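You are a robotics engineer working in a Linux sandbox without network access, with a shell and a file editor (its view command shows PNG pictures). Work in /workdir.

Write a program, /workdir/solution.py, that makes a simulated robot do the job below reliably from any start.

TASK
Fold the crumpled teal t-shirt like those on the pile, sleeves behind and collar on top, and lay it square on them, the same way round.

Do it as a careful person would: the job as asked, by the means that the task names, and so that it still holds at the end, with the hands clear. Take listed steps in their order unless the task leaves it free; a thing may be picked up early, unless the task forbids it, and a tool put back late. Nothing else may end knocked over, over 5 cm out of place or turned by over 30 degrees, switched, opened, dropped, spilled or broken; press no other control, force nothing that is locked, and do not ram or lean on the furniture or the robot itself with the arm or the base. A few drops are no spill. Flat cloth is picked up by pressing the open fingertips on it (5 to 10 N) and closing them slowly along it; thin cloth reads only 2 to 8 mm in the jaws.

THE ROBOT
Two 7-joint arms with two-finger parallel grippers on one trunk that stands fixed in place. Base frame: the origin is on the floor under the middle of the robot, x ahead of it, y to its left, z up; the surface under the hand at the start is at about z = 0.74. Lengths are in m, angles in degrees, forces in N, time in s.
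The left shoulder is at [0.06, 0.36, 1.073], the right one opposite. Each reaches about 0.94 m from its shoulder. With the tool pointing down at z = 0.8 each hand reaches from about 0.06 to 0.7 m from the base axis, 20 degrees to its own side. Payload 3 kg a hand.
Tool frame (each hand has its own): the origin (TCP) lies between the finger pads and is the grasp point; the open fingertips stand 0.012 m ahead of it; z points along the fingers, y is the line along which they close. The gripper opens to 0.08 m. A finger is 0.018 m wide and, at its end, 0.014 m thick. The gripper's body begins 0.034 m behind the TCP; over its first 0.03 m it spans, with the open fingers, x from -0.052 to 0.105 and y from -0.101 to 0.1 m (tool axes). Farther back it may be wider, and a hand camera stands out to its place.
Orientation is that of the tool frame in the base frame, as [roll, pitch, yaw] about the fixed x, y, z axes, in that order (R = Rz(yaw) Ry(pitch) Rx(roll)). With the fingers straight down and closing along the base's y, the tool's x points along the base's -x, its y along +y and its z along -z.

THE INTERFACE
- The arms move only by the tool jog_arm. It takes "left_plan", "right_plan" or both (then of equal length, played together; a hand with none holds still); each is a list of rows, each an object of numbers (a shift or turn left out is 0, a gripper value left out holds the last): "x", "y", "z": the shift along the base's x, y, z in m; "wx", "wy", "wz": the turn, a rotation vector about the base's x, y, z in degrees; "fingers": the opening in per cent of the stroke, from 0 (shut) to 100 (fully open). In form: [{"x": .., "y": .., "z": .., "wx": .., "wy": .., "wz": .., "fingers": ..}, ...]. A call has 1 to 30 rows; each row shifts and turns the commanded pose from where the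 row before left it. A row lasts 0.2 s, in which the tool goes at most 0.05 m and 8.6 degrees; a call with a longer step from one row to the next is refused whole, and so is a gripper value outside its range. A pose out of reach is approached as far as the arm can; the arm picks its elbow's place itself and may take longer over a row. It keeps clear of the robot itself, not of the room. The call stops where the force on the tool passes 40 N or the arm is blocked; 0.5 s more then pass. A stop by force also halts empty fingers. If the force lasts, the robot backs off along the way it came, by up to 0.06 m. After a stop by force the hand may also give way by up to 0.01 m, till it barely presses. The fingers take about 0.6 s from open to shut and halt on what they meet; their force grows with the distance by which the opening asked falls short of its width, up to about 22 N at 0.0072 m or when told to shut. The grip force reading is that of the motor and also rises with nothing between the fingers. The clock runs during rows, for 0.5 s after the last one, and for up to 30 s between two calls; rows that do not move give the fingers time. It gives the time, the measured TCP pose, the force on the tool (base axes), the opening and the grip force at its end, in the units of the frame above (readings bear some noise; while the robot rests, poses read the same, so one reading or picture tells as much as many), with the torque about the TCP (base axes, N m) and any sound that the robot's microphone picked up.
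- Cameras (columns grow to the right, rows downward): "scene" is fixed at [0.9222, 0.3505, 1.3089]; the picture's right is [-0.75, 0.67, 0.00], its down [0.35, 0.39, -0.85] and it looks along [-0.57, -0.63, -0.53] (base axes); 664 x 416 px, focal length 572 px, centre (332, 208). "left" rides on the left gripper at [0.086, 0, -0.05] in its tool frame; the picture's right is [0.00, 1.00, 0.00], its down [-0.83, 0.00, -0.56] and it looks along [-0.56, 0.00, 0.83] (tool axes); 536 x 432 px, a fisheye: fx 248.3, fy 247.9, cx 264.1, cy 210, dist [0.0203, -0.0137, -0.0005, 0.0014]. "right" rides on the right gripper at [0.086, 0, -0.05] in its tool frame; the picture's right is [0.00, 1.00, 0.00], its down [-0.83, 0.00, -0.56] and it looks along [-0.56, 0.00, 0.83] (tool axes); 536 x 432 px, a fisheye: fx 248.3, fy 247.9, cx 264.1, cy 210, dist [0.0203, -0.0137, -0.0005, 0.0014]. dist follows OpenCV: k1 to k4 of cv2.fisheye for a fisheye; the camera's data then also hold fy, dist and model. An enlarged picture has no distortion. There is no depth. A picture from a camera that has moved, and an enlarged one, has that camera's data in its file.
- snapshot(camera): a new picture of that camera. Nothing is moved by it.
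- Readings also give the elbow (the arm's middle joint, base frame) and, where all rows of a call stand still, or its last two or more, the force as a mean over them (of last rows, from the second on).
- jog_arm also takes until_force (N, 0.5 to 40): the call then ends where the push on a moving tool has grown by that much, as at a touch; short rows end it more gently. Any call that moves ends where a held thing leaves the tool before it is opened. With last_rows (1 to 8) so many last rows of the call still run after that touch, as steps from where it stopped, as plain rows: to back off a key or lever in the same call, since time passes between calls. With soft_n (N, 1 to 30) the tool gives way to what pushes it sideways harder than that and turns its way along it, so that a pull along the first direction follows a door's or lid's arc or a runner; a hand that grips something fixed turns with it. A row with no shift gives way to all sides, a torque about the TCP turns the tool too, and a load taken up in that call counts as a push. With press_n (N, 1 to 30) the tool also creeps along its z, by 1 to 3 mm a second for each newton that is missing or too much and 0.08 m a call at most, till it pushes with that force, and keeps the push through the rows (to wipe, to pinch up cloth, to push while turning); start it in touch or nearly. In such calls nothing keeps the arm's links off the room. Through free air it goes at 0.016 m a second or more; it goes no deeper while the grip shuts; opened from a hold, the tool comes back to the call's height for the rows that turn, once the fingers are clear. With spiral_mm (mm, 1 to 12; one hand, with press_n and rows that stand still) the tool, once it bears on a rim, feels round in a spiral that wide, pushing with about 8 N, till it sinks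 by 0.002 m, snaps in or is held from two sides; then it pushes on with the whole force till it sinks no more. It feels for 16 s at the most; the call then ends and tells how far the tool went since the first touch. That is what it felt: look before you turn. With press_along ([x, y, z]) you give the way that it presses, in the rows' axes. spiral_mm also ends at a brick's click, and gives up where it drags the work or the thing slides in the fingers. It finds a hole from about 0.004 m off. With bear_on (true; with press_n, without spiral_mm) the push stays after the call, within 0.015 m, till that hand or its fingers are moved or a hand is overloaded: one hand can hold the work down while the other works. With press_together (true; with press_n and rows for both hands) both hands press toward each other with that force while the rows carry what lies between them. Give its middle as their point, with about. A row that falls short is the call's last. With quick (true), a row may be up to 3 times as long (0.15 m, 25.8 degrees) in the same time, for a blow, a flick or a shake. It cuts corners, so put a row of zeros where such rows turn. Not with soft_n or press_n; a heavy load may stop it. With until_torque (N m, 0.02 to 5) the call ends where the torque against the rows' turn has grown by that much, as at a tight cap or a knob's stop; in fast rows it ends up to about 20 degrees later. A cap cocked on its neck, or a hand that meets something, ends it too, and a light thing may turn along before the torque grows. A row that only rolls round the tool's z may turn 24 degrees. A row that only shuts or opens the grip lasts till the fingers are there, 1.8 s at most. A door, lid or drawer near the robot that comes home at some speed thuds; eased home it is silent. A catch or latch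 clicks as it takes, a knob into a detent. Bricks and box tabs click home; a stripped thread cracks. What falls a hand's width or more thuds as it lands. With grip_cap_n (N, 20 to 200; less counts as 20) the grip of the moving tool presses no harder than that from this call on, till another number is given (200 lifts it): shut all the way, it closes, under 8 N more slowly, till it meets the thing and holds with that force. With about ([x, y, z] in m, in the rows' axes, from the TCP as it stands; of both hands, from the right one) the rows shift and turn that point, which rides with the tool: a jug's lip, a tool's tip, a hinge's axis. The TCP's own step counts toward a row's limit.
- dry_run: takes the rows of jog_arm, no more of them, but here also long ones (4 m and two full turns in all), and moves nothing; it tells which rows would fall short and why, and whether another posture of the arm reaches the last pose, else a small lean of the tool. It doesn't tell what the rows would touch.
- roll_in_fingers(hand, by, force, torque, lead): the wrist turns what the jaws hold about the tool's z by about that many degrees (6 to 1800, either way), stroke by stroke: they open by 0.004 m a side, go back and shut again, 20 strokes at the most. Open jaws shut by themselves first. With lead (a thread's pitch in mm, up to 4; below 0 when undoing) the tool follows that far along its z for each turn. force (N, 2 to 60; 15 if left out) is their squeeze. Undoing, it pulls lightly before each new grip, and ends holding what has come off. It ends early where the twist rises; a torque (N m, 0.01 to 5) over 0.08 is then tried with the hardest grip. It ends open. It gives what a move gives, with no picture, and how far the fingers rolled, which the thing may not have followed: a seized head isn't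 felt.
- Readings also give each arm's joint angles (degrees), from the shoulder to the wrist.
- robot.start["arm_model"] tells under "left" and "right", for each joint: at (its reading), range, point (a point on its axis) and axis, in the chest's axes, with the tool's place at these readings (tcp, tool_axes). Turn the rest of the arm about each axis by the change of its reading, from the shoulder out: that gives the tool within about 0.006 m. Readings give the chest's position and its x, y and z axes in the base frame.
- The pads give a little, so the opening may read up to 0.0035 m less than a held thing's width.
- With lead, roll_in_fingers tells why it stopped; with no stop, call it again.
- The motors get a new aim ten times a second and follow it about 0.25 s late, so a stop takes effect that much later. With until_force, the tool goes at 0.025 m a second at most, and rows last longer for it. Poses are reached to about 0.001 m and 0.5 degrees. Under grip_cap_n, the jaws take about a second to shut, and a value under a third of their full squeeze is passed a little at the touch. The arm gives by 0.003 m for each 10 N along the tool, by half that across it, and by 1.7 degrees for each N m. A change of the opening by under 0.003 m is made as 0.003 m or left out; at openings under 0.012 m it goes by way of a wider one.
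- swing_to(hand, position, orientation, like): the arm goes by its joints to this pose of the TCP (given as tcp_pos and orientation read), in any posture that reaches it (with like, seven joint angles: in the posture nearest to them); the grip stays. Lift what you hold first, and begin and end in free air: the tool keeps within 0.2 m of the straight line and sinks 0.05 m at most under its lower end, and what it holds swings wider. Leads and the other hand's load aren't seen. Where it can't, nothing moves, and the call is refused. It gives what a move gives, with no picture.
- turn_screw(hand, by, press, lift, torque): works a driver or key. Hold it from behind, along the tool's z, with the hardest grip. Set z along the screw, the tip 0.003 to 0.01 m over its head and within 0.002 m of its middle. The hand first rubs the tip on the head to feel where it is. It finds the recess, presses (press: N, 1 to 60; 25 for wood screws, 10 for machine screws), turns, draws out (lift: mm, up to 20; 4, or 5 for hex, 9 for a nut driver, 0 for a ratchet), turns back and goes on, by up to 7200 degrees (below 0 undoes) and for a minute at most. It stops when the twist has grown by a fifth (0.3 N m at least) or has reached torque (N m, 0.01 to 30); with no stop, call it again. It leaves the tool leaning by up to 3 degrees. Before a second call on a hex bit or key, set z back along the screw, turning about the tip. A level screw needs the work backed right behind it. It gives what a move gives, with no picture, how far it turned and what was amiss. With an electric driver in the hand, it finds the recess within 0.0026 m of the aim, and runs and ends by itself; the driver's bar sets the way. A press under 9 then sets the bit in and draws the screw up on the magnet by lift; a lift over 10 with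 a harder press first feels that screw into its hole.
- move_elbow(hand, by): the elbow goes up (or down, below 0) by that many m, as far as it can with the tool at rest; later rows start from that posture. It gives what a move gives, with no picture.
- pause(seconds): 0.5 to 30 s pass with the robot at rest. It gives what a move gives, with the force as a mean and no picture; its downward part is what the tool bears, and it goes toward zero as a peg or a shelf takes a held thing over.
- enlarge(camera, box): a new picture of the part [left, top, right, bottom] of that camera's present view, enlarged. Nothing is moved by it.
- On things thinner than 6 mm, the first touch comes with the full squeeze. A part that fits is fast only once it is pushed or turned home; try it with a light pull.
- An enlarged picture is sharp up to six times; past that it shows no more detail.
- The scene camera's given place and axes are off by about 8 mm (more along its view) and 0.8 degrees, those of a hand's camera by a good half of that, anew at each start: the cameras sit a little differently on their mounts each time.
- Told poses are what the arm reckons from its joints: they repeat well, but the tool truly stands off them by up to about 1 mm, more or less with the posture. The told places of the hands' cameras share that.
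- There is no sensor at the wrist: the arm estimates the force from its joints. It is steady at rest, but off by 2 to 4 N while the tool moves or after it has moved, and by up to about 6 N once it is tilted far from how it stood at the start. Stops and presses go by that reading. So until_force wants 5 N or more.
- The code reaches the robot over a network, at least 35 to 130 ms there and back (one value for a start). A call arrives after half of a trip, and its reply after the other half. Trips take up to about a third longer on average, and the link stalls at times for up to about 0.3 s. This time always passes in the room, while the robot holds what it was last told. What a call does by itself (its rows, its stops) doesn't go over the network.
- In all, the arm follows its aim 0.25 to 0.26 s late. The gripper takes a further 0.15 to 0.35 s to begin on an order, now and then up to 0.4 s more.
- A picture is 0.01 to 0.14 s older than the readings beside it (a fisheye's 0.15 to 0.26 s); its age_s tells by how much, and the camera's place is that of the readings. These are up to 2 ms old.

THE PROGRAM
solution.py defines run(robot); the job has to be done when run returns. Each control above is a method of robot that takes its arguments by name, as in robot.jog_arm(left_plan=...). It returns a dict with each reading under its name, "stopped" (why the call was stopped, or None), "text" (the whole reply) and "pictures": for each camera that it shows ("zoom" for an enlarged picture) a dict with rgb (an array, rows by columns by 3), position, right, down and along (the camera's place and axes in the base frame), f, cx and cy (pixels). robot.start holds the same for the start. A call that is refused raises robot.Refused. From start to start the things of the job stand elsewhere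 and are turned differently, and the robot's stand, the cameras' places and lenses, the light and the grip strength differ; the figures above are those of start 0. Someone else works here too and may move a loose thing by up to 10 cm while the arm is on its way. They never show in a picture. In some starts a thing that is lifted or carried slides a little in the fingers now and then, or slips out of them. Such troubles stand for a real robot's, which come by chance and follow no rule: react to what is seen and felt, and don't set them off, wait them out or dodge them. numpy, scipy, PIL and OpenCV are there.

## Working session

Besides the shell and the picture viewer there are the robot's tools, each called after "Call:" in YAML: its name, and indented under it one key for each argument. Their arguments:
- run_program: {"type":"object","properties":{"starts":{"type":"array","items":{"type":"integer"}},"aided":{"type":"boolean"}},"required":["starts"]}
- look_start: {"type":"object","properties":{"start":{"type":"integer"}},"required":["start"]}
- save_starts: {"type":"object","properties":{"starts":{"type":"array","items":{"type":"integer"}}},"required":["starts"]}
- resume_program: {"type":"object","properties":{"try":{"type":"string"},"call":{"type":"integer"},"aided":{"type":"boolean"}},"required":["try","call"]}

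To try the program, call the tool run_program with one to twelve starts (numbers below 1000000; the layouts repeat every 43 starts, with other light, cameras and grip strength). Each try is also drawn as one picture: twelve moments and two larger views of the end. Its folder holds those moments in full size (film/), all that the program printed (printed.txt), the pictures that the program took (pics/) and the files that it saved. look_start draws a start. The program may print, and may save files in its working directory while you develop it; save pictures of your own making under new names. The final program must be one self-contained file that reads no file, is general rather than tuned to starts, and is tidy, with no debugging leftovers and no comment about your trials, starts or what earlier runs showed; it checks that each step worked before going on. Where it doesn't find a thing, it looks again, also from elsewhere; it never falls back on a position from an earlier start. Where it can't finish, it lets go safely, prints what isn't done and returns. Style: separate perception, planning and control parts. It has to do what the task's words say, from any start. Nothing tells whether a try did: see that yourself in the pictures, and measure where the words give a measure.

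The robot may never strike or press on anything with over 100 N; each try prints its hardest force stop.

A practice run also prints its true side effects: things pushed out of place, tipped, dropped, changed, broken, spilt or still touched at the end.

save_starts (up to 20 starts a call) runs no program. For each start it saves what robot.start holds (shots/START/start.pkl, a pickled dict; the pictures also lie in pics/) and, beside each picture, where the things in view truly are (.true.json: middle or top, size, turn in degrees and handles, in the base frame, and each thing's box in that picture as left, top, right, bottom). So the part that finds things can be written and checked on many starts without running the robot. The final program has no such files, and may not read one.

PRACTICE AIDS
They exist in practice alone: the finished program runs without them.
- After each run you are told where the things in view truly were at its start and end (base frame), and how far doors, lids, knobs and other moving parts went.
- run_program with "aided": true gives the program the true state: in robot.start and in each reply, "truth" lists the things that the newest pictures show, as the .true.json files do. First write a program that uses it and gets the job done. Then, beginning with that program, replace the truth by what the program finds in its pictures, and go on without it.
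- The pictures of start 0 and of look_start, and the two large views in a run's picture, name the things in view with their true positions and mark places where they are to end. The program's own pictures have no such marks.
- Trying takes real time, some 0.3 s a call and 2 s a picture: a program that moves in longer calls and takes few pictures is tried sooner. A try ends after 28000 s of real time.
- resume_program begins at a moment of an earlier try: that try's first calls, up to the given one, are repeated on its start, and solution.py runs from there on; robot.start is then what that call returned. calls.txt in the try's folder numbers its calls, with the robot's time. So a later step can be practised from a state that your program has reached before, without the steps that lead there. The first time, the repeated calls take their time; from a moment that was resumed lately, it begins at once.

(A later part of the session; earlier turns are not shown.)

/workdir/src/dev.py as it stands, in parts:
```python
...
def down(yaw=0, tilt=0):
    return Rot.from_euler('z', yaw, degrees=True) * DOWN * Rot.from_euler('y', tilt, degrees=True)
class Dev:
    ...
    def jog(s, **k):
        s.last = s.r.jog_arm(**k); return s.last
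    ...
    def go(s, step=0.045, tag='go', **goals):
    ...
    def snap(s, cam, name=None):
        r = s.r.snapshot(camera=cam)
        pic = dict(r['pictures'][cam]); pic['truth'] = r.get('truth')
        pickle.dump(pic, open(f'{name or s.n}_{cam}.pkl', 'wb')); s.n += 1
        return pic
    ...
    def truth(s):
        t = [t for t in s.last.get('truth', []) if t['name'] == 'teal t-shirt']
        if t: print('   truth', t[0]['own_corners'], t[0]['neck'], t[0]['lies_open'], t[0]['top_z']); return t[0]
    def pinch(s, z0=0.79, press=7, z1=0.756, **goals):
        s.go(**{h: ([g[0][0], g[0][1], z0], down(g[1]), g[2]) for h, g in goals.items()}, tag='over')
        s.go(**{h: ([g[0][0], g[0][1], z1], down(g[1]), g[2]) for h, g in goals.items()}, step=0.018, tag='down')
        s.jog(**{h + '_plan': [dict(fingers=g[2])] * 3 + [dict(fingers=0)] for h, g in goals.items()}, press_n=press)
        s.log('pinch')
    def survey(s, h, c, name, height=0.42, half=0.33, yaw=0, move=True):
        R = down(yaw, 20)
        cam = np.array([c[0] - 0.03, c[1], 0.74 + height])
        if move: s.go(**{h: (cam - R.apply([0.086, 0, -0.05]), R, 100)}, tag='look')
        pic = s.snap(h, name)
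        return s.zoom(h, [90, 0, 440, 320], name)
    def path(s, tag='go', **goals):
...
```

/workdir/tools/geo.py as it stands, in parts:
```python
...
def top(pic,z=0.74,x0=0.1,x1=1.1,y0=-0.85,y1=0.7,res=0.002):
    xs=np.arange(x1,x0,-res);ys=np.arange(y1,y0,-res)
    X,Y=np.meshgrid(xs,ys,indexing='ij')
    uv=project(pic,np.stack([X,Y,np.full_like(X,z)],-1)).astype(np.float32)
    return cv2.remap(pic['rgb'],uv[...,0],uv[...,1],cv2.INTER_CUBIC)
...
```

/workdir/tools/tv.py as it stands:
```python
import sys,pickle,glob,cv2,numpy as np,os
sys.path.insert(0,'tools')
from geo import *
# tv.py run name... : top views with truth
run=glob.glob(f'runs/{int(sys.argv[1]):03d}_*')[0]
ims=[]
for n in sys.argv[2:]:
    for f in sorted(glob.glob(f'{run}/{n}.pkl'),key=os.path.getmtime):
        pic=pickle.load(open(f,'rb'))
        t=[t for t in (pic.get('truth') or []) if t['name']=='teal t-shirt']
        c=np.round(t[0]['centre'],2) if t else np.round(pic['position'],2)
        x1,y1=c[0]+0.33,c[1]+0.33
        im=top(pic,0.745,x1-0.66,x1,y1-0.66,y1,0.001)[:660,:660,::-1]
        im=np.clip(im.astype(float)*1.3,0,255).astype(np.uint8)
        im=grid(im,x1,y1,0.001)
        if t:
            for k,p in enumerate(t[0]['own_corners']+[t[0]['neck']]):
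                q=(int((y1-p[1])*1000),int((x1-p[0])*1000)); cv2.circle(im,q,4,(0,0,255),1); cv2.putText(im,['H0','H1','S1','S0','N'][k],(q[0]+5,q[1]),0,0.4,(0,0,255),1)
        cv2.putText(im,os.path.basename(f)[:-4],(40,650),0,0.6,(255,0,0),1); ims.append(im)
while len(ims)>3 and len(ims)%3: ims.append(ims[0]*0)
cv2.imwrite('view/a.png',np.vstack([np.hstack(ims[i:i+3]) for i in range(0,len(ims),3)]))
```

View /workdir/view/a.png

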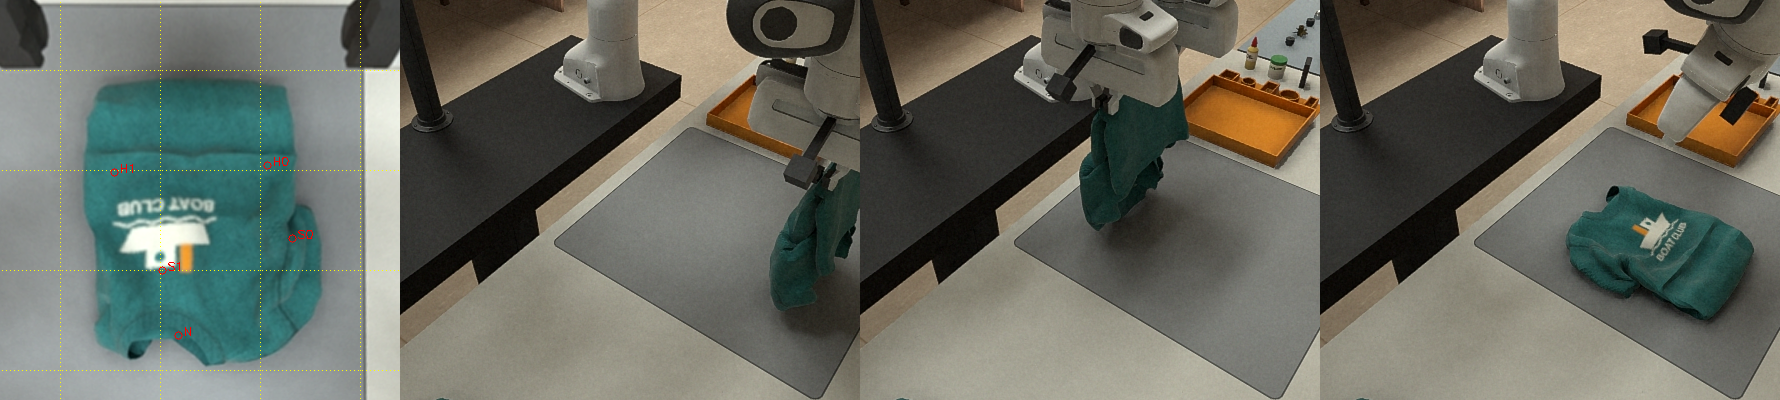

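```bash
cd /workdir; cat > exp.py <<'E'
def run(robot):
    d = Dev(robot)
    yl, yr = 0.128, -0.006
    d.go(right=([0.7, -0.1, 0.9], down(90), 45), left=([0.68, 0.25, 0.9], down(-90), 45))
    d.go(right=([0.728, yr, 0.86], down(90), 45), left=([0.733, yl, 0.86], down(-90), 45))
    d.pinch(z1=0.759, right=([0.728, yr], 90, 45), left=([0.733, yl], -90, 45))
    def both(pts): d.path(**{h: [[x, y, z] for x, z in pts] for h, y in (('left', yl + 0.002), ('right', yr - 0.002))})
    both([(0.73 - 0.3 * (1 - np.cos(t)), 0.756 + 0.38 * np.sin(t)) for t in np.linspace(0, np.pi / 2, 16)[1:]])
    both([(0.43, 1.15), (0.43, 1.17)] + [(0.43 + 0.02 * k, 1.17) for k in range(1, 6)] + [(0.53, 1.17)] * 5)
    d.snap('scene', 'a'); d.truth()
    both([(0.53, 1.17 - 0.015 * k) for k in range(1, 5)])
    both([(0.53 + 0.015 * k, 1.11 - 0.014 * k) for k in range(1, 11)])
    d.snap('scene', 'b'); d.truth()
    both([(0.68 - 0.225 * np.sin(t), 0.77 + 0.2 * np.cos(t)) for t in np.linspace(0, np.pi / 2, 16)[1:]])
    d.jog(right_plan=[dict(fingers=40)], left_plan=[dict(fingers=40)])
    both([(0.45, 0.79), (0.44, 0.83), (0.44, 0.87)])
    d.go(left=([0.45, 0.42, 1.0], down()), right=([0.6, -0.05, 1.0], down(20)))
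    d.survey('right', [0.54, 0.06], 'e', height=0.35)
    d.snap('scene', 'c')
E
cat src/dev.py exp.py > solution.py
```

```text
(no output)
```

Call:
resume_program:
  try: "runs/017_start1"
  call: 107
  aided: true

```text
start 1: the program ran to its end; ended at 211 s after 19 calls; force stops 0; side effects: none; picture: runs/021_start1/film.png
truly, at the start (base frame, m): teal t-shirt middle [0.52, -0.208, 0.766], its own corners (two of the hem, then the upper outer ends) [[0.454, -0.302, 0.742], [0.462, -0.128, 0.747], [0.515, -0.166, 0.741], [0.51, -0.253, 0.741]], the middle of its top edge [0.543, -0.141, 0.751], 22% lying open; folded teal t-shirt middle [0.5, -0.497, 0.771], turned -89.0 degrees; folded teal t-shirt middle [0.51, -0.493, 0.75], turned -91.0 degrees
truly, at the end (base frame, m): teal t-shirt middle [0.516, 0.055, 0.756], its own corners (two of the hem, then the upper outer ends) [[0.513, 0.036, 0.756], [0.503, 0.059, 0.752], [0.413, 0.08, 0.741], [0.476, 0.019, 0.747]], the middle of its top edge [0.483, 0.074, 0.764], 27% lying open; cell tester middle [0.491, 0.687, 0.772], turned -76.0 degrees; grease pot middle [0.423, 0.687, 0.763], turned -83.0 degrees; shaft oiler middle [0.355, 0.688, 0.781], turned -97.0 degrees; receiver battery middle [0.559, 0.687, 0.768], turned -104.0 degrees; spares case middle [0.627, 0.688, 0.763], turned -90.0 degrees
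[pinch] t=183.9 wall=20 stop=None l:[0.7328, 0.128, 0.7574] w=0.0049 g=29.9 F=[-1.2, 2.1, 7.9] r:[0.7287, -0.0059, 0.7564] w=0.0042 g=34.1 F=[-1.8, -0.5, 6.8]
   truth [[0.508, 0.044, 0.821], [0.501, 0.066, 0.813], [0.496, 0.095, 1.101], [0.501, 0.022, 1.089]] [0.554, 0.072, 1.135] 0.11 1.19
   truth [[0.512, 0.036, 0.758], [0.503, 0.063, 0.755], [0.643, 0.094, 0.902], [0.647, 0.02, 0.892]] [0.703, 0.071, 0.935] 0.26 0.99
```

```bash
cd /workdir; python3 tools/tv.py 21 e_rightz; python3 - <<'E'
import cv2,pickle,numpy as np
a=cv2.imread('view/a.png')[130:530,130:530]
ims=[a]+[pickle.load(open(f'runs/021_start1/{n}.pkl','rb'))['rgb'][:400,200:600,::-1] for n in ['a_scene','b_scene','c_scene']]
cv2.imwrite('view/a.png',np.hstack(ims))
E
```

```text
(no output)
```

View /workdir/view/a.png

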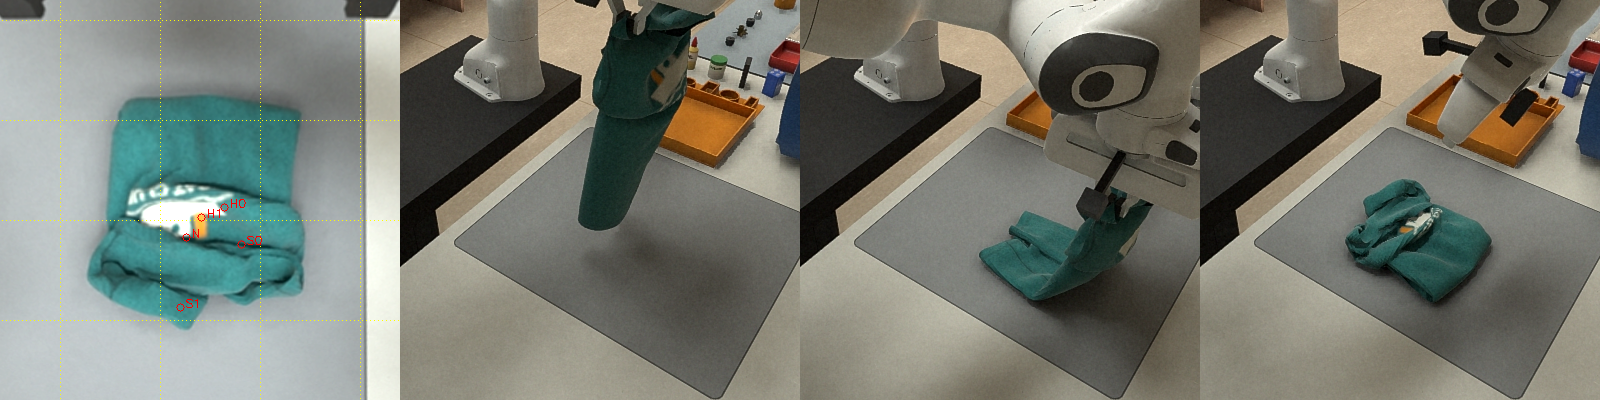

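```bash
cd /workdir; ls; cat src/dev.py; cat exp.py; cat tools/geo.py; ls runs | tail -30
```

```text
exp.py
pics
runs
shots
solution.py
src
start0
tools
view
import time, pickle, numpy as np, cv2
from scipy.spatial.transform import Rotation as Rot
DOWN = Rot.from_euler('xyz', [180, 0, 180], degrees=True)
def down(yaw=0, tilt=0):
    return Rot.from_euler('z', yaw, degrees=True) * DOWN * Rot.from_euler('y', tilt, degrees=True)
class Dev:
    def __init__(s, robot):
        s.r = robot; s.last = robot.start; s.n = 0; s.t0 = time.time()
    def pos(s, h): return np.array(s.last[h + '_tcp_pos'], float)
    def rot(s, h): return Rot.from_euler('xyz', s.last[h + '_orientation'], degrees=True)
    def log(s, tag=''):
        l = s.last
        m = f"[{tag}] t={l['time']} wall={time.time()-s.t0:.0f} stop={l['stopped']} " + ' '.join(f"{h[0]}:{l[h+'_tcp_pos']} w={l[h+'_grip_width']} g={l[h+'_finger_force']} F={l[h+'_wrist_force']}" for h in ('left', 'right'))
        open('log.txt', 'a').write(m + '\n')
        if l['stopped'] or tag not in ('go', 'over', 'down', 'look'): print(m, flush=True)
    def jog(s, **k):
        s.last = s.r.jog_arm(**k); return s.last
    def rows(s, h, p, R, n, fingers=None):
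        dp = (np.array(p) - s.pos(h)) / n
        dw = np.degrees((R * s.rot(h).inv()).as_rotvec()) / n
        row = dict(zip(('x', 'y', 'z', 'wx', 'wy', 'wz'), map(float, [*dp, *dw])))
        if fingers is not None: row['fingers'] = fingers
        return [dict(row) for _ in range(n)]
    def go(s, step=0.045, tag='go', **goals):
        kw = {k: goals.pop(k) for k in list(goals) if k not in ('left', 'right')}
        n = 1; G = {}
        for h, g in goals.items():
            p = s.pos(h) if g[0] is None else np.array(g[0], float)
            R = s.rot(h) if len(g) < 2 or g[1] is None else g[1]
            G[h] = (p, R, g[2] if len(g) > 2 else None)
            n = max(n, int(np.ceil(np.linalg.norm(p - s.pos(h)) / step)), int(np.ceil(np.degrees((R * s.rot(h).inv()).magnitude()) / 8.4)))
        P = {h + '_plan': s.rows(h, g[0], g[1], n, g[2]) for h, g in G.items()}
        for i in range(0, n, 30):
            s.jog(**{k: v[i:i + 30] for k, v in P.items()}, **kw)
            if s.last['stopped']: break
        s.log(tag); return s.last
    def snap(s, cam, name=None):
        r = s.r.snapshot(camera=cam)
        pic = dict(r['pictures'][cam]); pic['truth'] = r.get('truth')
        pickle.dump(pic, open(f'{name or s.n}_{cam}.pkl', 'wb')); s.n += 1
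        return pic
    def zoom(s, cam, box, name=None):
        r = s.r.enlarge(camera=cam, box=box)
        pic = dict(r['pictures']['zoom']); pic['truth'] = r.get('truth')
        pickle.dump(pic, open(f'{name or s.n}_{cam}z.pkl', 'wb')); s.n += 1
        return pic
    def truth(s):
        t = [t for t in s.last.get('truth', []) if t['name'] == 'teal t-shirt']
        if t: print('   truth', t[0]['own_corners'], t[0]['neck'], t[0]['lies_open'], t[0]['top_z']); return t[0]
    def pinch(s, z0=0.79, press=7, z1=0.756, **goals):
        s.go(**{h: ([g[0][0], g[0][1], z0], down(g[1]), g[2]) for h, g in goals.items()}, tag='over')
        s.go(**{h: ([g[0][0], g[0][1], z1], down(g[1]), g[2]) for h, g in goals.items()}, step=0.018, tag='down')
        s.jog(**{h + '_plan': [dict(fingers=g[2])] * 3 + [dict(fingers=0)] for h, g in goals.items()}, press_n=press)
        s.log('pinch')
    def survey(s, h, c, name, height=0.42, half=0.33, yaw=0, move=True):
        R = down(yaw, 20)
        cam = np.array([c[0] - 0.03, c[1], 0.74 + height])
        if move: s.go(**{h: (cam - R.apply([0.086, 0, -0.05]), R, 100)}, tag='look')
        pic = s.snap(h, name)
        return s.zoom(h, [90, 0, 440, 320], name)
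    def path(s, tag='go', **goals):
        kw = {k: goals.pop(k) for k in list(goals) if k not in ('left', 'right')}
        P = {}
        for h, pts in goals.items():
            p, R = s.pos(h), s.rot(h); rows = []
            for q in pts:
                Q = R
                if isinstance(q, tuple): q, Q = q
                rows.append(dict(zip(('x', 'y', 'z', 'wx', 'wy', 'wz'), map(float, [*(np.array(q) - p), *np.degrees((Q * R.inv()).as_rotvec())]))))
                p, R = np.array(q), Q
            P[h + '_plan'] = rows
        s.jog(**P, **kw); s.log(tag)
def arc(a, b, h, z1, n):
    t = np.linspace(0, np.pi, n + 1)[1:]; u = (1 - np.cos(t)) / 2
    return [[a[0] + (b[0] - a[0]) * k, a[1] + (b[1] - a[1]) * k, 0.756 + (z1 - 0.756) * k + h * np.sin(x)] for k, x in zip(u, t)]
def run(robot):
    d = Dev(robot)
    yl, yr = 0.128, -0.006
    d.go(right=([0.7, -0.1, 0.9], down(90), 45), left=([0.68, 0.25, 0.9], down(-90), 45))
    d.go(right=([0.728, yr, 0.86], down(90), 45), left=([0.733, yl, 0.86], down(-90), 45))
    d.pinch(z1=0.759, right=([0.728, yr], 90, 45), left=([0.733, yl], -90, 45))
    def both(pts): d.path(**{h: [[x, y, z] for x, z in pts] for h, y in (('left', yl + 0.002), ('right', yr - 0.002))})
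    both([(0.73 - 0.3 * (1 - np.cos(t)), 0.756 + 0.38 * np.sin(t)) for t in np.linspace(0, np.pi / 2, 16)[1:]])
    both([(0.43, 1.15), (0.43, 1.17)] + [(0.43 + 0.02 * k, 1.17) for k in range(1, 6)] + [(0.53, 1.17)] * 5)
    d.snap('scene', 'a'); d.truth()
    both([(0.53, 1.17 - 0.015 * k) for k in range(1, 5)])
    both([(0.53 + 0.015 * k, 1.11 - 0.014 * k) for k in range(1, 11)])
    d.snap('scene', 'b'); d.truth()
    both([(0.68 - 0.225 * np.sin(t), 0.77 + 0.2 * np.cos(t)) for t in np.linspace(0, np.pi / 2, 16)[1:]])
    d.jog(right_plan=[dict(fingers=40)], left_plan=[dict(fingers=40)])
    both([(0.45, 0.79), (0.44, 0.83), (0.44, 0.87)])
    d.go(left=([0.45, 0.42, 1.0], down()), right=([0.6, -0.05, 1.0], down(20)))
    d.survey('right', [0.54, 0.06], 'e', height=0.35)
    d.snap('scene', 'c')
import numpy as np, cv2
def project(pic,P):
    d=P-np.asarray(pic['position'])
    x=d@np.asarray(pic['right']);y=d@np.asarray(pic['down']);z=d@np.asarray(pic['along'])
    if pic.get('model')=='fisheye':
        r=np.hypot(x,y)+1e-12;t=np.arctan2(r,z);k=pic['dist']
        td=t*(1+k[0]*t**2+k[1]*t**4+k[2]*t**6+k[3]*t**8)
        return np.stack([pic['cx']+pic['f']*td*x/r,pic['cy']+pic['fy']*td*y/r],-1)
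    z=np.maximum(z,1e-3)
    return np.stack([pic['cx']+pic['f']*x/z,pic['cy']+pic['f']*y/z],-1)
def top(pic,z=0.74,x0=0.1,x1=1.1,y0=-0.85,y1=0.7,res=0.002):
    xs=np.arange(x1,x0,-res);ys=np.arange(y1,y0,-res)
    X,Y=np.meshgrid(xs,ys,indexing='ij')
    uv=project(pic,np.stack([X,Y,np.full_like(X,z)],-1)).astype(np.float32)
    return cv2.remap(pic['rgb'],uv[...,0],uv[...,1],cv2.INTER_CUBIC)
def grid(im,x1=1.1,y1=0.7,res=0.002,step=0.1):
    im=im.copy()
    for x in np.arange(np.ceil((x1-im.shape[0]*res)/step)*step,x1,step):
        r=int(round((x1-x)/res)); im[min(r,im.shape[0]-1),::4]=(0,255,255); cv2.putText(im,f'{x:.1f}',(0,r),0,0.4,(0,0,255),1)
    for y in np.arange(np.ceil((y1-im.shape[1]*res)/step)*step,y1,step):
        c=int(round((y1-y)/res)); im[::4,min(c,im.shape[1]-1)]=(0,255,255); cv2.putText(im,f'{y:.1f}',(c,10),0,0.4,(0,0,255),1)
    return im
002_start1
005_start1
006_start1
007_start1
008_start1
009_start1
010_start1
011_start1
012_start1
013_start1
014_start1
015_start2
015_start3
015_start4
015_start5
016_start1
017_start1
018_start1
019_start1
020_start1
021_start1
```

```bash
cd /workdir; cat tools/show.py tools/tv.py tools/ms.py tools/both.sh; cat shots/0/pics/*scene*.true.json | head -100
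```

```text
import sys,pickle,glob,cv2,numpy as np,os
# show.py run name1 name2 ... : montage of saved pictures
run=glob.glob(f'runs/{int(sys.argv[1]):03d}_*')[0]
ims=[]
for n in sys.argv[2:]:
    for f in sorted(glob.glob(f'{run}/{n}.pkl'),key=os.path.getmtime):
        im=pickle.load(open(f,'rb'))['rgb'][:,:,::-1].copy()
        k=432/im.shape[0]; im=cv2.resize(im,None,fx=k,fy=k,interpolation=cv2.INTER_AREA)
        cv2.putText(im,os.path.basename(f)[:-4],(5,18),0,0.6,(0,255,255),1); ims.append(im)
rows=[];cur=[]
for im in ims:
    if sum(i.shape[1] for i in cur)+im.shape[1]>1900: rows.append(cur);cur=[]
    cur.append(im)
rows.append(cur)
rows=[np.hstack(r) for r in rows];W=max(r.shape[1] for r in rows)
cv2.imwrite('view/a.png',np.vstack([np.pad(r,((0,0),(0,W-r.shape[1]),(0,0))) for r in rows]))
import sys,pickle,glob,cv2,numpy as np,os
sys.path.insert(0,'tools')
from geo import *
# tv.py run name... : top views with truth
run=glob.glob(f'runs/{int(sys.argv[1]):03d}_*')[0]
ims=[]
for n in sys.argv[2:]:
    for f in sorted(glob.glob(f'{run}/{n}.pkl'),key=os.path.getmtime):
        pic=pickle.load(open(f,'rb'))
        t=[t for t in (pic.get('truth') or []) if t['name']=='teal t-shirt']
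        c=np.round(t[0]['centre'],2) if t else np.round(pic['position'],2)
        x1,y1=c[0]+0.33,c[1]+0.33
        im=top(pic,0.745,x1-0.66,x1,y1-0.66,y1,0.001)[:660,:660,::-1]
        im=np.clip(im.astype(float)*1.3,0,255).astype(np.uint8)
        im=grid(im,x1,y1,0.001)
        if t:
            for k,p in enumerate(t[0]['own_corners']+[t[0]['neck']]):
                q=(int((y1-p[1])*1000),int((x1-p[0])*1000)); cv2.circle(im,q,4,(0,0,255),1); cv2.putText(im,['H0','H1','S1','S0','N'][k],(q[0]+5,q[1]),0,0.4,(0,0,255),1)
        cv2.putText(im,os.path.basename(f)[:-4],(40,650),0,0.6,(255,0,0),1); ims.append(im)
while len(ims)>3 and len(ims)%3: ims.append(ims[0]*0)
cv2.imwrite('view/a.png',np.vstack([np.hstack(ims[i:i+3]) for i in range(0,len(ims),3)]))
import sys,pickle,glob,cv2,numpy as np,os
# ms.py run size name... : rows = names, columns = starts
runs=sorted(glob.glob(f'runs/{int(sys.argv[1]):03d}_*'),key=lambda r:int(r.split('start')[1]))
S=int(sys.argv[2]);ims=[]
for n in sys.argv[3:]:
    for r in runs:
        f=glob.glob(f'{r}/{n}.pkl')
        im=np.zeros((S,S,3),np.uint8)
        if f:
            a=pickle.load(open(f[0],'rb'))['rgb'][:,:,::-1]; k=S/max(a.shape[:2]); a=cv2.resize(a,None,fx=k,fy=k,interpolation=cv2.INTER_AREA)[:S,:S]
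            im[:a.shape[0],:a.shape[1]]=np.clip(a*1.35,0,255)
        cv2.putText(im,r.split('start')[1]+' '+n,(5,18),0,0.6,(0,255,255),1); ims.append(im)
n=min(len(runs),2000//S)
while len(ims)%n: ims.append(ims[0]*0)
cv2.imwrite('view/a.png',np.vstack([np.hstack(ims[i:i+n]) for i in range(0,len(ims),n)]))
# both.sh run "show names" "tv names"
python3 tools/show.py $1 $2; cp view/a.png view/b.png; python3 tools/tv.py $1 $3; python3 -c "
import cv2,numpy as np
a=cv2.imread('view/a.png');b=cv2.imread('view/b.png')
if a.shape[1]+b.shape[1]<2100:
    H=max(a.shape[0],b.shape[0]);o=np.hstack([np.pad(i,((0,H-i.shape[0]),(0,0),(0,0))) for i in (a,b)])
else:
    W=max(a.shape[1],b.shape[1]);o=np.vstack([np.pad(i,((0,0),(0,W-i.shape[1]),(0,0))) for i in (a,b)])
cv2.imwrite('view/a.png',o)"; tail -1 runs/$(printf %03d $1)_*/calls.txt
{"time_s": 0.0, "things": [{"name": "teal t-shirt", "centre": [0.705, -0.155, 0.766], "corners": [[0.611, -0.118, 0.755], [0.677, -0.288, 0.747], [0.773, -0.173, 0.76], [0.735, -0.042, 0.777]], "top_z": 0.827, "own_corners": [[0.657, -0.259, 0.742], [0.633, -0.087, 0.747], [0.692, -0.114, 0.741], [0.703, -0.201, 0.741]], "lies_open": 0.22, "neck": [0.715, -0.084, 0.751], "box": [131, 291, 272, 416]}, {"name": "folded teal t-shirt", "centre": [0.65, -0.447, 0.771], "size": [0.189, 0.229, 0.021], "yaw": -89.0, "tilt": 0, "foot_top_z": [0.761, 0.782], "box": [53, 193, 212, 285]}, {"name": "folded teal t-shirt", "centre": [0.66, -0.443, 0.75], "size": [0.189, 0.229, 0.021], "yaw": -91.0, "tilt": 0, "foot_top_z": [0.738, 0.762], "box": [55, 237, 212, 299]}]}
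```

View /workdir/start0/pics/000_scene.png

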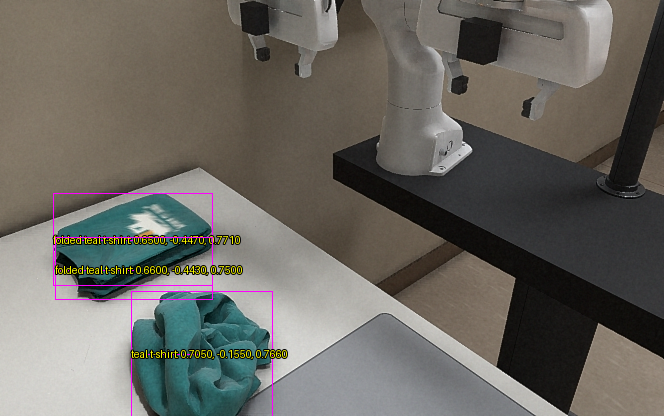

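```bash
cd /workdir; python3 -c "
import json,glob,numpy as np
rows=[]
for s in range(43):
    P=None;H=None
    for f in glob.glob(f'shots/{s}/pics/*.true.json'):
        for t in json.load(open(f))['things']:
            if t['name'].startswith('folded') and t['centre'][2]>0.765: P=t['centre']
            if t['name']=='teal t-shirt': H=t['centre']
    rows.append((P[0] if P else 0,P[1] if P else 0,s,H))
for r in sorted(rows): print(r[2],r[0],r[1],r[3] and r[3][:2],end=' | ')
"; ls runs/011_start1 runs/021_start1 | head -80; cat runs/011_start1/calls.txt | cut -c1-150 | head -70
```

```text
27 0.45 -0.547 [0.443, -0.282] | 35 0.45 -0.447 [0.428, -0.154] | 8 0.5 -0.547 [0.586, -0.237] | 11 0.5 -0.547 [0.538, -0.243] | 38 0.5 -0.547 [0.557, -0.271] | 41 0.5 -0.547 [0.449, -0.266] | 1 0.5 -0.497 [0.52, -0.208] | 21 0.5 -0.497 [0.555, -0.22] | 32 0.5 -0.497 [0.5, -0.166] | 42 0.5 -0.497 [0.526, -0.214] | 12 0.5 -0.447 [0.489, -0.149] | 33 0.5 -0.447 [0.516, -0.119] | 36 0.5 -0.447 [0.492, -0.149] | 2 0.5 -0.397 [0.484, -0.093] | 22 0.5 -0.397 [0.482, -0.087] | 24 0.5 -0.397 [0.549, -0.08] | 37 0.5 -0.397 [0.481, -0.112] | 10 0.55 -0.597 [0.608, -0.297] | 9 0.55 -0.547 [0.617, -0.253] | 3 0.55 -0.497 [0.516, -0.213] | 29 0.55 -0.497 [0.633, -0.179] | 26 0.55 -0.447 [0.615, -0.15] | 39 0.55 -0.447 [0.542, -0.148] | 40 0.6 -0.597 [0.585, -0.315] | 25 0.6 -0.547 [0.692, -0.257] | 20 0.6 -0.497 [0.626, -0.167] | 31 0.6 -0.497 [0.662, -0.181] | 15 0.6 -0.447 [0.59, -0.147] | 5 0.6 -0.397 [0.649, -0.086] | 30 0.6 -0.397 [0.617, -0.095] | 19 0.65 -0.597 [0.628, -0.308] | 4 0.65 -0.497 [0.697, -0.194] | 7 0.65 -0.497 [0.699, -0.203] | 0 0.65 -0.447 [0.705, -0.155] | 6 0.65 -0.447 [0.648, -0.166] | 14 0.65 -0.447 [0.652, -0.163] | 17 0.65 -0.447 [0.733, -0.164] | 18 0.65 -0.447 [0.656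, -0.128] | 28 0.65 -0.447 [0.65, -0.15] | 16 0.65 -0.397 [0.725, -0.099] | 34 0.7 -0.547 [0.765, -0.264] | 13 0.7 -0.447 [0.732, -0.153] | 23 0.7 -0.397 [0.739, -0.07] | runs/011_start1:
a_scene.pkl
b_right.pkl
b_rightz.pkl
calls.txt
film
film.png
pics
printed.txt
solution.py

runs/021_start1:
a_scene.pkl
b_scene.pkl
c_scene.pkl
calls.txt
e_right.pkl
e_rightz.pkl
film
film.png
log.txt
pics
printed.txt
solution.py
1 1.9 s jog_arm
2 2.0 s snapshot
3 2.2 s enlarge
4 4.2 s jog_arm
5 4.3 s snapshot
6 4.4 s enlarge
7 6.1 s jog_arm
8 7.1 s jog_arm
9 8.3 s jog_arm
10 15.7 s jog_arm
11 15.8 s snapshot
12 17.8 s jog_arm
13 21.1 s jog_arm
14 21.2 s snapshot
15 21.3 s snapshot
16 21.4 s snapshot
17 24.6 s jog_arm
18 26.8 s jog_arm
19 28.4 s jog_arm
20 32.6 s jog_arm
21 35.3 s jog_arm
22 35.4 s snapshot
23 35.5 s snapshot
24 38.2 s jog_arm
25 39.2 s jog_arm
26 40.4 s jog_arm
27 42.8 s jog_arm
28 45.0 s jog_arm
29 47.0 s jog_arm
30 47.1 s snapshot
31 47.9 s jog_arm
32 48.7 s jog_arm
33 49.5 s jog_arm
34 49.5 s snapshot
35 49.6 s snapshot
36 51.9 s jog_arm
37 53.0 s jog_arm
38 56.0 s jog_arm
39 57.2 s jog_arm
40 58.2 s jog_arm
41 61.0 s jog_arm
42 61.1 s snapshot
43 61.2 s snapshot
44 61.3 s enlarge
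45 62.5 s jog_arm
46 62.6 s snapshot
47 62.7 s enlarge
48 63.9 s jog_arm
49 64.0 s snapshot
50 64.1 s enlarge
51 66.9 s jog_arm
52 67.9 s jog_arm
53 69.1 s jog_arm
54 73.3 s jog_arm
55 76.3 s jog_arm
56 78.1 s jog_arm
57 78.2 s snapshot
58 80.5 s jog_arm
59 84.5 s jog_arm
60 86.7 s jog_arm
61 87.8 s jog_arm
62 91.4 s jog_arm
63 92.9 s jog_arm
64 93.0 s snapshot
65 93.1 s enlarge
```

```bash
cd /workdir; for r in 008 009 010 011; do echo "== $r"; sed -n '/^def run/,$p' runs/${r}_start1/solution.py; done; python3 - <<'E'
import sys,pickle,glob,cv2,numpy as np,os
sys.path.insert(0,'tools')
from geo import *
ims=[]
for r in ('007','008','009','010','011','012','016','017','018','021'):
    for f in sorted(glob.glob(f'runs/{r}_start1/*z.pkl'),key=os.path.getmtime)[-1:]:
        pic=pickle.load(open(f,'rb'))
        t=[t for t in (pic.get('truth') or []) if t['name']=='teal t-shirt']
        c=np.round(t[0]['centre'],2) if t else np.round(pic['position'],2)
        x1,y1=c[0]+0.3,c[1]+0.3
        im=top(pic,0.745,x1-0.6,x1,y1-0.6,y1,0.0016)[:370,:370,::-1]
        im=np.clip(im.astype(float)*1.3,0,255).astype(np.uint8)
        if t:
            for k,p in enumerate(t[0]['own_corners']+[t[0]['neck']]):
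                q=(int((y1-p[1])/0.0016),int((x1-p[0])/0.0016)); cv2.circle(im,q,3,(0,0,255),1); cv2.putText(im,['H0','H1','S1','S0','N'][k],(q[0]+5,q[1]),0,0.4,(0,0,255),1)
        cv2.putText(im,r,(10,20),0,0.6,(255,0,0),1); ims.append(im)
while len(ims)%5: ims.append(ims[0]*0)
cv2.imwrite('view/a.png',np.vstack([np.hstack(ims[i:i+5]) for i in range(0,len(ims),5)]))
E
```

```text
== 008
def run(robot):
    d = Dev(robot)
    d.go(left=([0.46, -0.055, 0.85], down(-80), 40))
    d.pinch(left=([0.46, -0.058], -80, 40)); d.truth()
    d.go(left=([0.5, 0.03, 0.95], down(-90)), right=([0.5, -0.2, 0.95], down(45)), step=0.03); d.truth()
    d.go(left=([0.5, 0.08, 1.22], down(-90)), right=([0.5, -0.17, 1.22], down(90))); d.truth()
    d.snap('scene', 'a')
    for k in range(3):
        d.go(left=(d.pos('left') + [0, 0.012, 0],)); d.truth()
    d.snap('scene', 'b'); d.snap('left', 'b')
    d.log('end')
== 009
def run(robot):
    d = Dev(robot)
    d.go(left=([0.66, 0.105, 1.05],), right=([0.66, -0.168, 1.05],), step=0.03); d.truth()
    d.go(left=([0.63, 0.105, 0.97],), right=([0.63, -0.168, 0.97],), step=0.03); d.truth()
    d.go(left=([0.36, 0.105, 0.765],), right=([0.36, -0.168, 0.765],), step=0.03); d.truth()
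    d.jog(left_plan=[dict(fingers=40)], right_plan=[dict(fingers=40)])
    d.go(left=([0.36, 0.12, 0.85],), right=([0.36, -0.18, 0.85],)); d.truth()
    d.go(left=([0.45, 0.35, 1.05], down()), right=([0.58, -0.03, 1.05], down(), 100)); d.truth()
    d.snap('scene', 'b'); d.snap('right', 'b'); d.zoom('right', [110, 0, 420, 260], 'c')
    d.log('end')
== 010
def run(robot):
    d = Dev(robot)
    d.survey('right', [0.48, 0.0], 'a')
    d.survey('right', [0.48, 0.0], 'b', height=0.3)
== 011
def run(robot):
    d = Dev(robot)
    d.go(left=([0.55, 0.18, 0.87], down(-50), 40), right=([0.622, -0.05, 0.87], down(90), 40))
    d.pinch(left=([0.55, 0.18], -50, 40), right=([0.622, -0.05], 90, 40)); d.truth()
    d.go(left=([0.5, 0.18, 0.95], down(-90)), right=([0.5, -0.06, 0.95], down(90)), step=0.03); d.truth()
    d.go(left=([0.5, 0.19, 1.2], down(-90)), right=([0.5, -0.07, 1.2], down(90))); d.truth()
    d.snap('scene', 'a')
    d.go(left=([0.32, 0.19, 1.08],), right=([0.32, -0.07, 1.08],), step=0.03); d.truth()
    d.go(left=([0.72, 0.19, 0.765],), right=([0.72, -0.07, 0.765],), step=0.03); d.truth()
    d.jog(left_plan=[dict(fingers=40)], right_plan=[dict(fingers=40)])
    d.go(left=([0.72, 0.19, 0.85],), right=([0.72, -0.07, 0.85],)); d.truth()
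    d.go(left=([0.45, 0.35, 1.05], down()), right=([0.58, -0.03, 1.05], down(), 100)); d.truth()
    d.survey('right', [0.52, 0.06], 'b')
```

View /workdir/view/a.png

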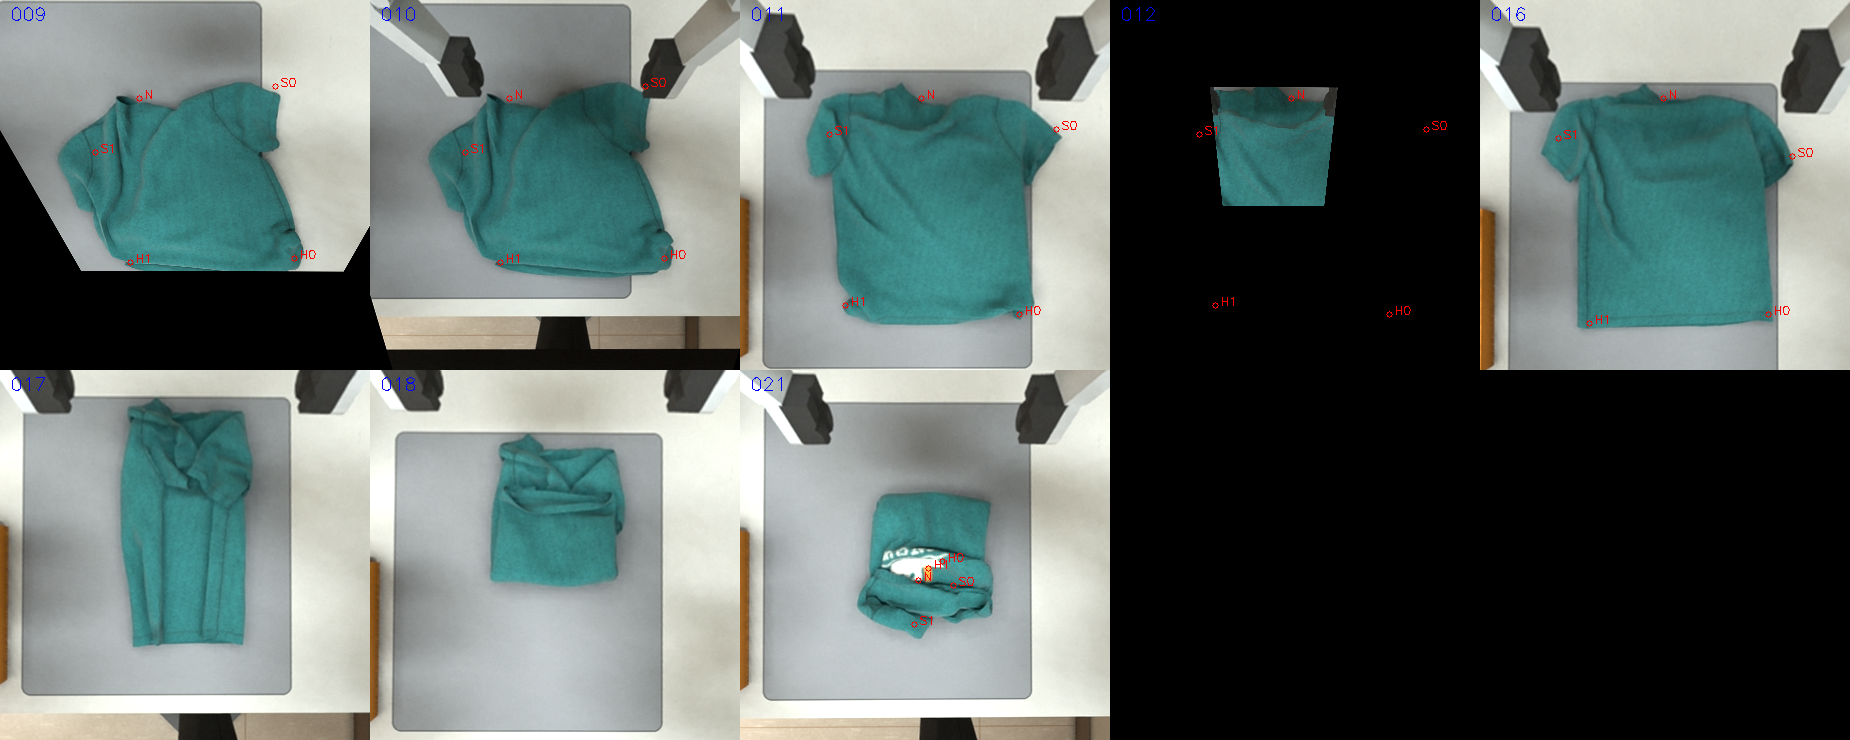

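```bash
cd /workdir; cat > exp.py <<'E'
def pile(d):
    d.snap('right', 'p')
    for t in pickle.load(open('p_right.pkl', 'rb'))['truth']:
        if t['name'].startswith('folded'): print('   pile', t['centre'], t['yaw'], t['tilt'])
def run(robot):
    d = Dev(robot)
    d.go(left=([0.45, 0.42, 1.0], down()), right=([0.5, -0.4, 1.0], down(-45), 100))
    d.go(right=([0.5, -0.55, 0.86], down(-90), 100)); d.snap('scene', 'a'); d.snap('right', 'a')
    print(d.last['right_joint angles'], d.last['right_elbow'])
    d.go(right=([0.5, -0.68, 0.86],), step=0.005, until_force=6, tag='wall'); d.snap('scene', 'b')
    d.go(right=([0.505, -0.612, 0.86],), tag='x')
    d.go(right=([0.505, -0.612, 0.757],), step=0.015, tag='x'); d.snap('scene', 'c'); d.snap('right', 'c')
    for y in (-0.55, -0.45, -0.35, -0.30, -0.27, -0.24):
        d.go(right=([0.505, y, 0.757],), step=0.015, tag='push'); pile(d)
    d.snap('scene', 'd')
    d.go(right=([0.505, -0.26, 0.757],)); d.go(right=([0.505, -0.26, 0.9],))
    d.survey('right', [0.5, -0.12], 'e', height=0.35)
E
cat src/dev.py exp.py > solution.py
```

```text
(no output)
```

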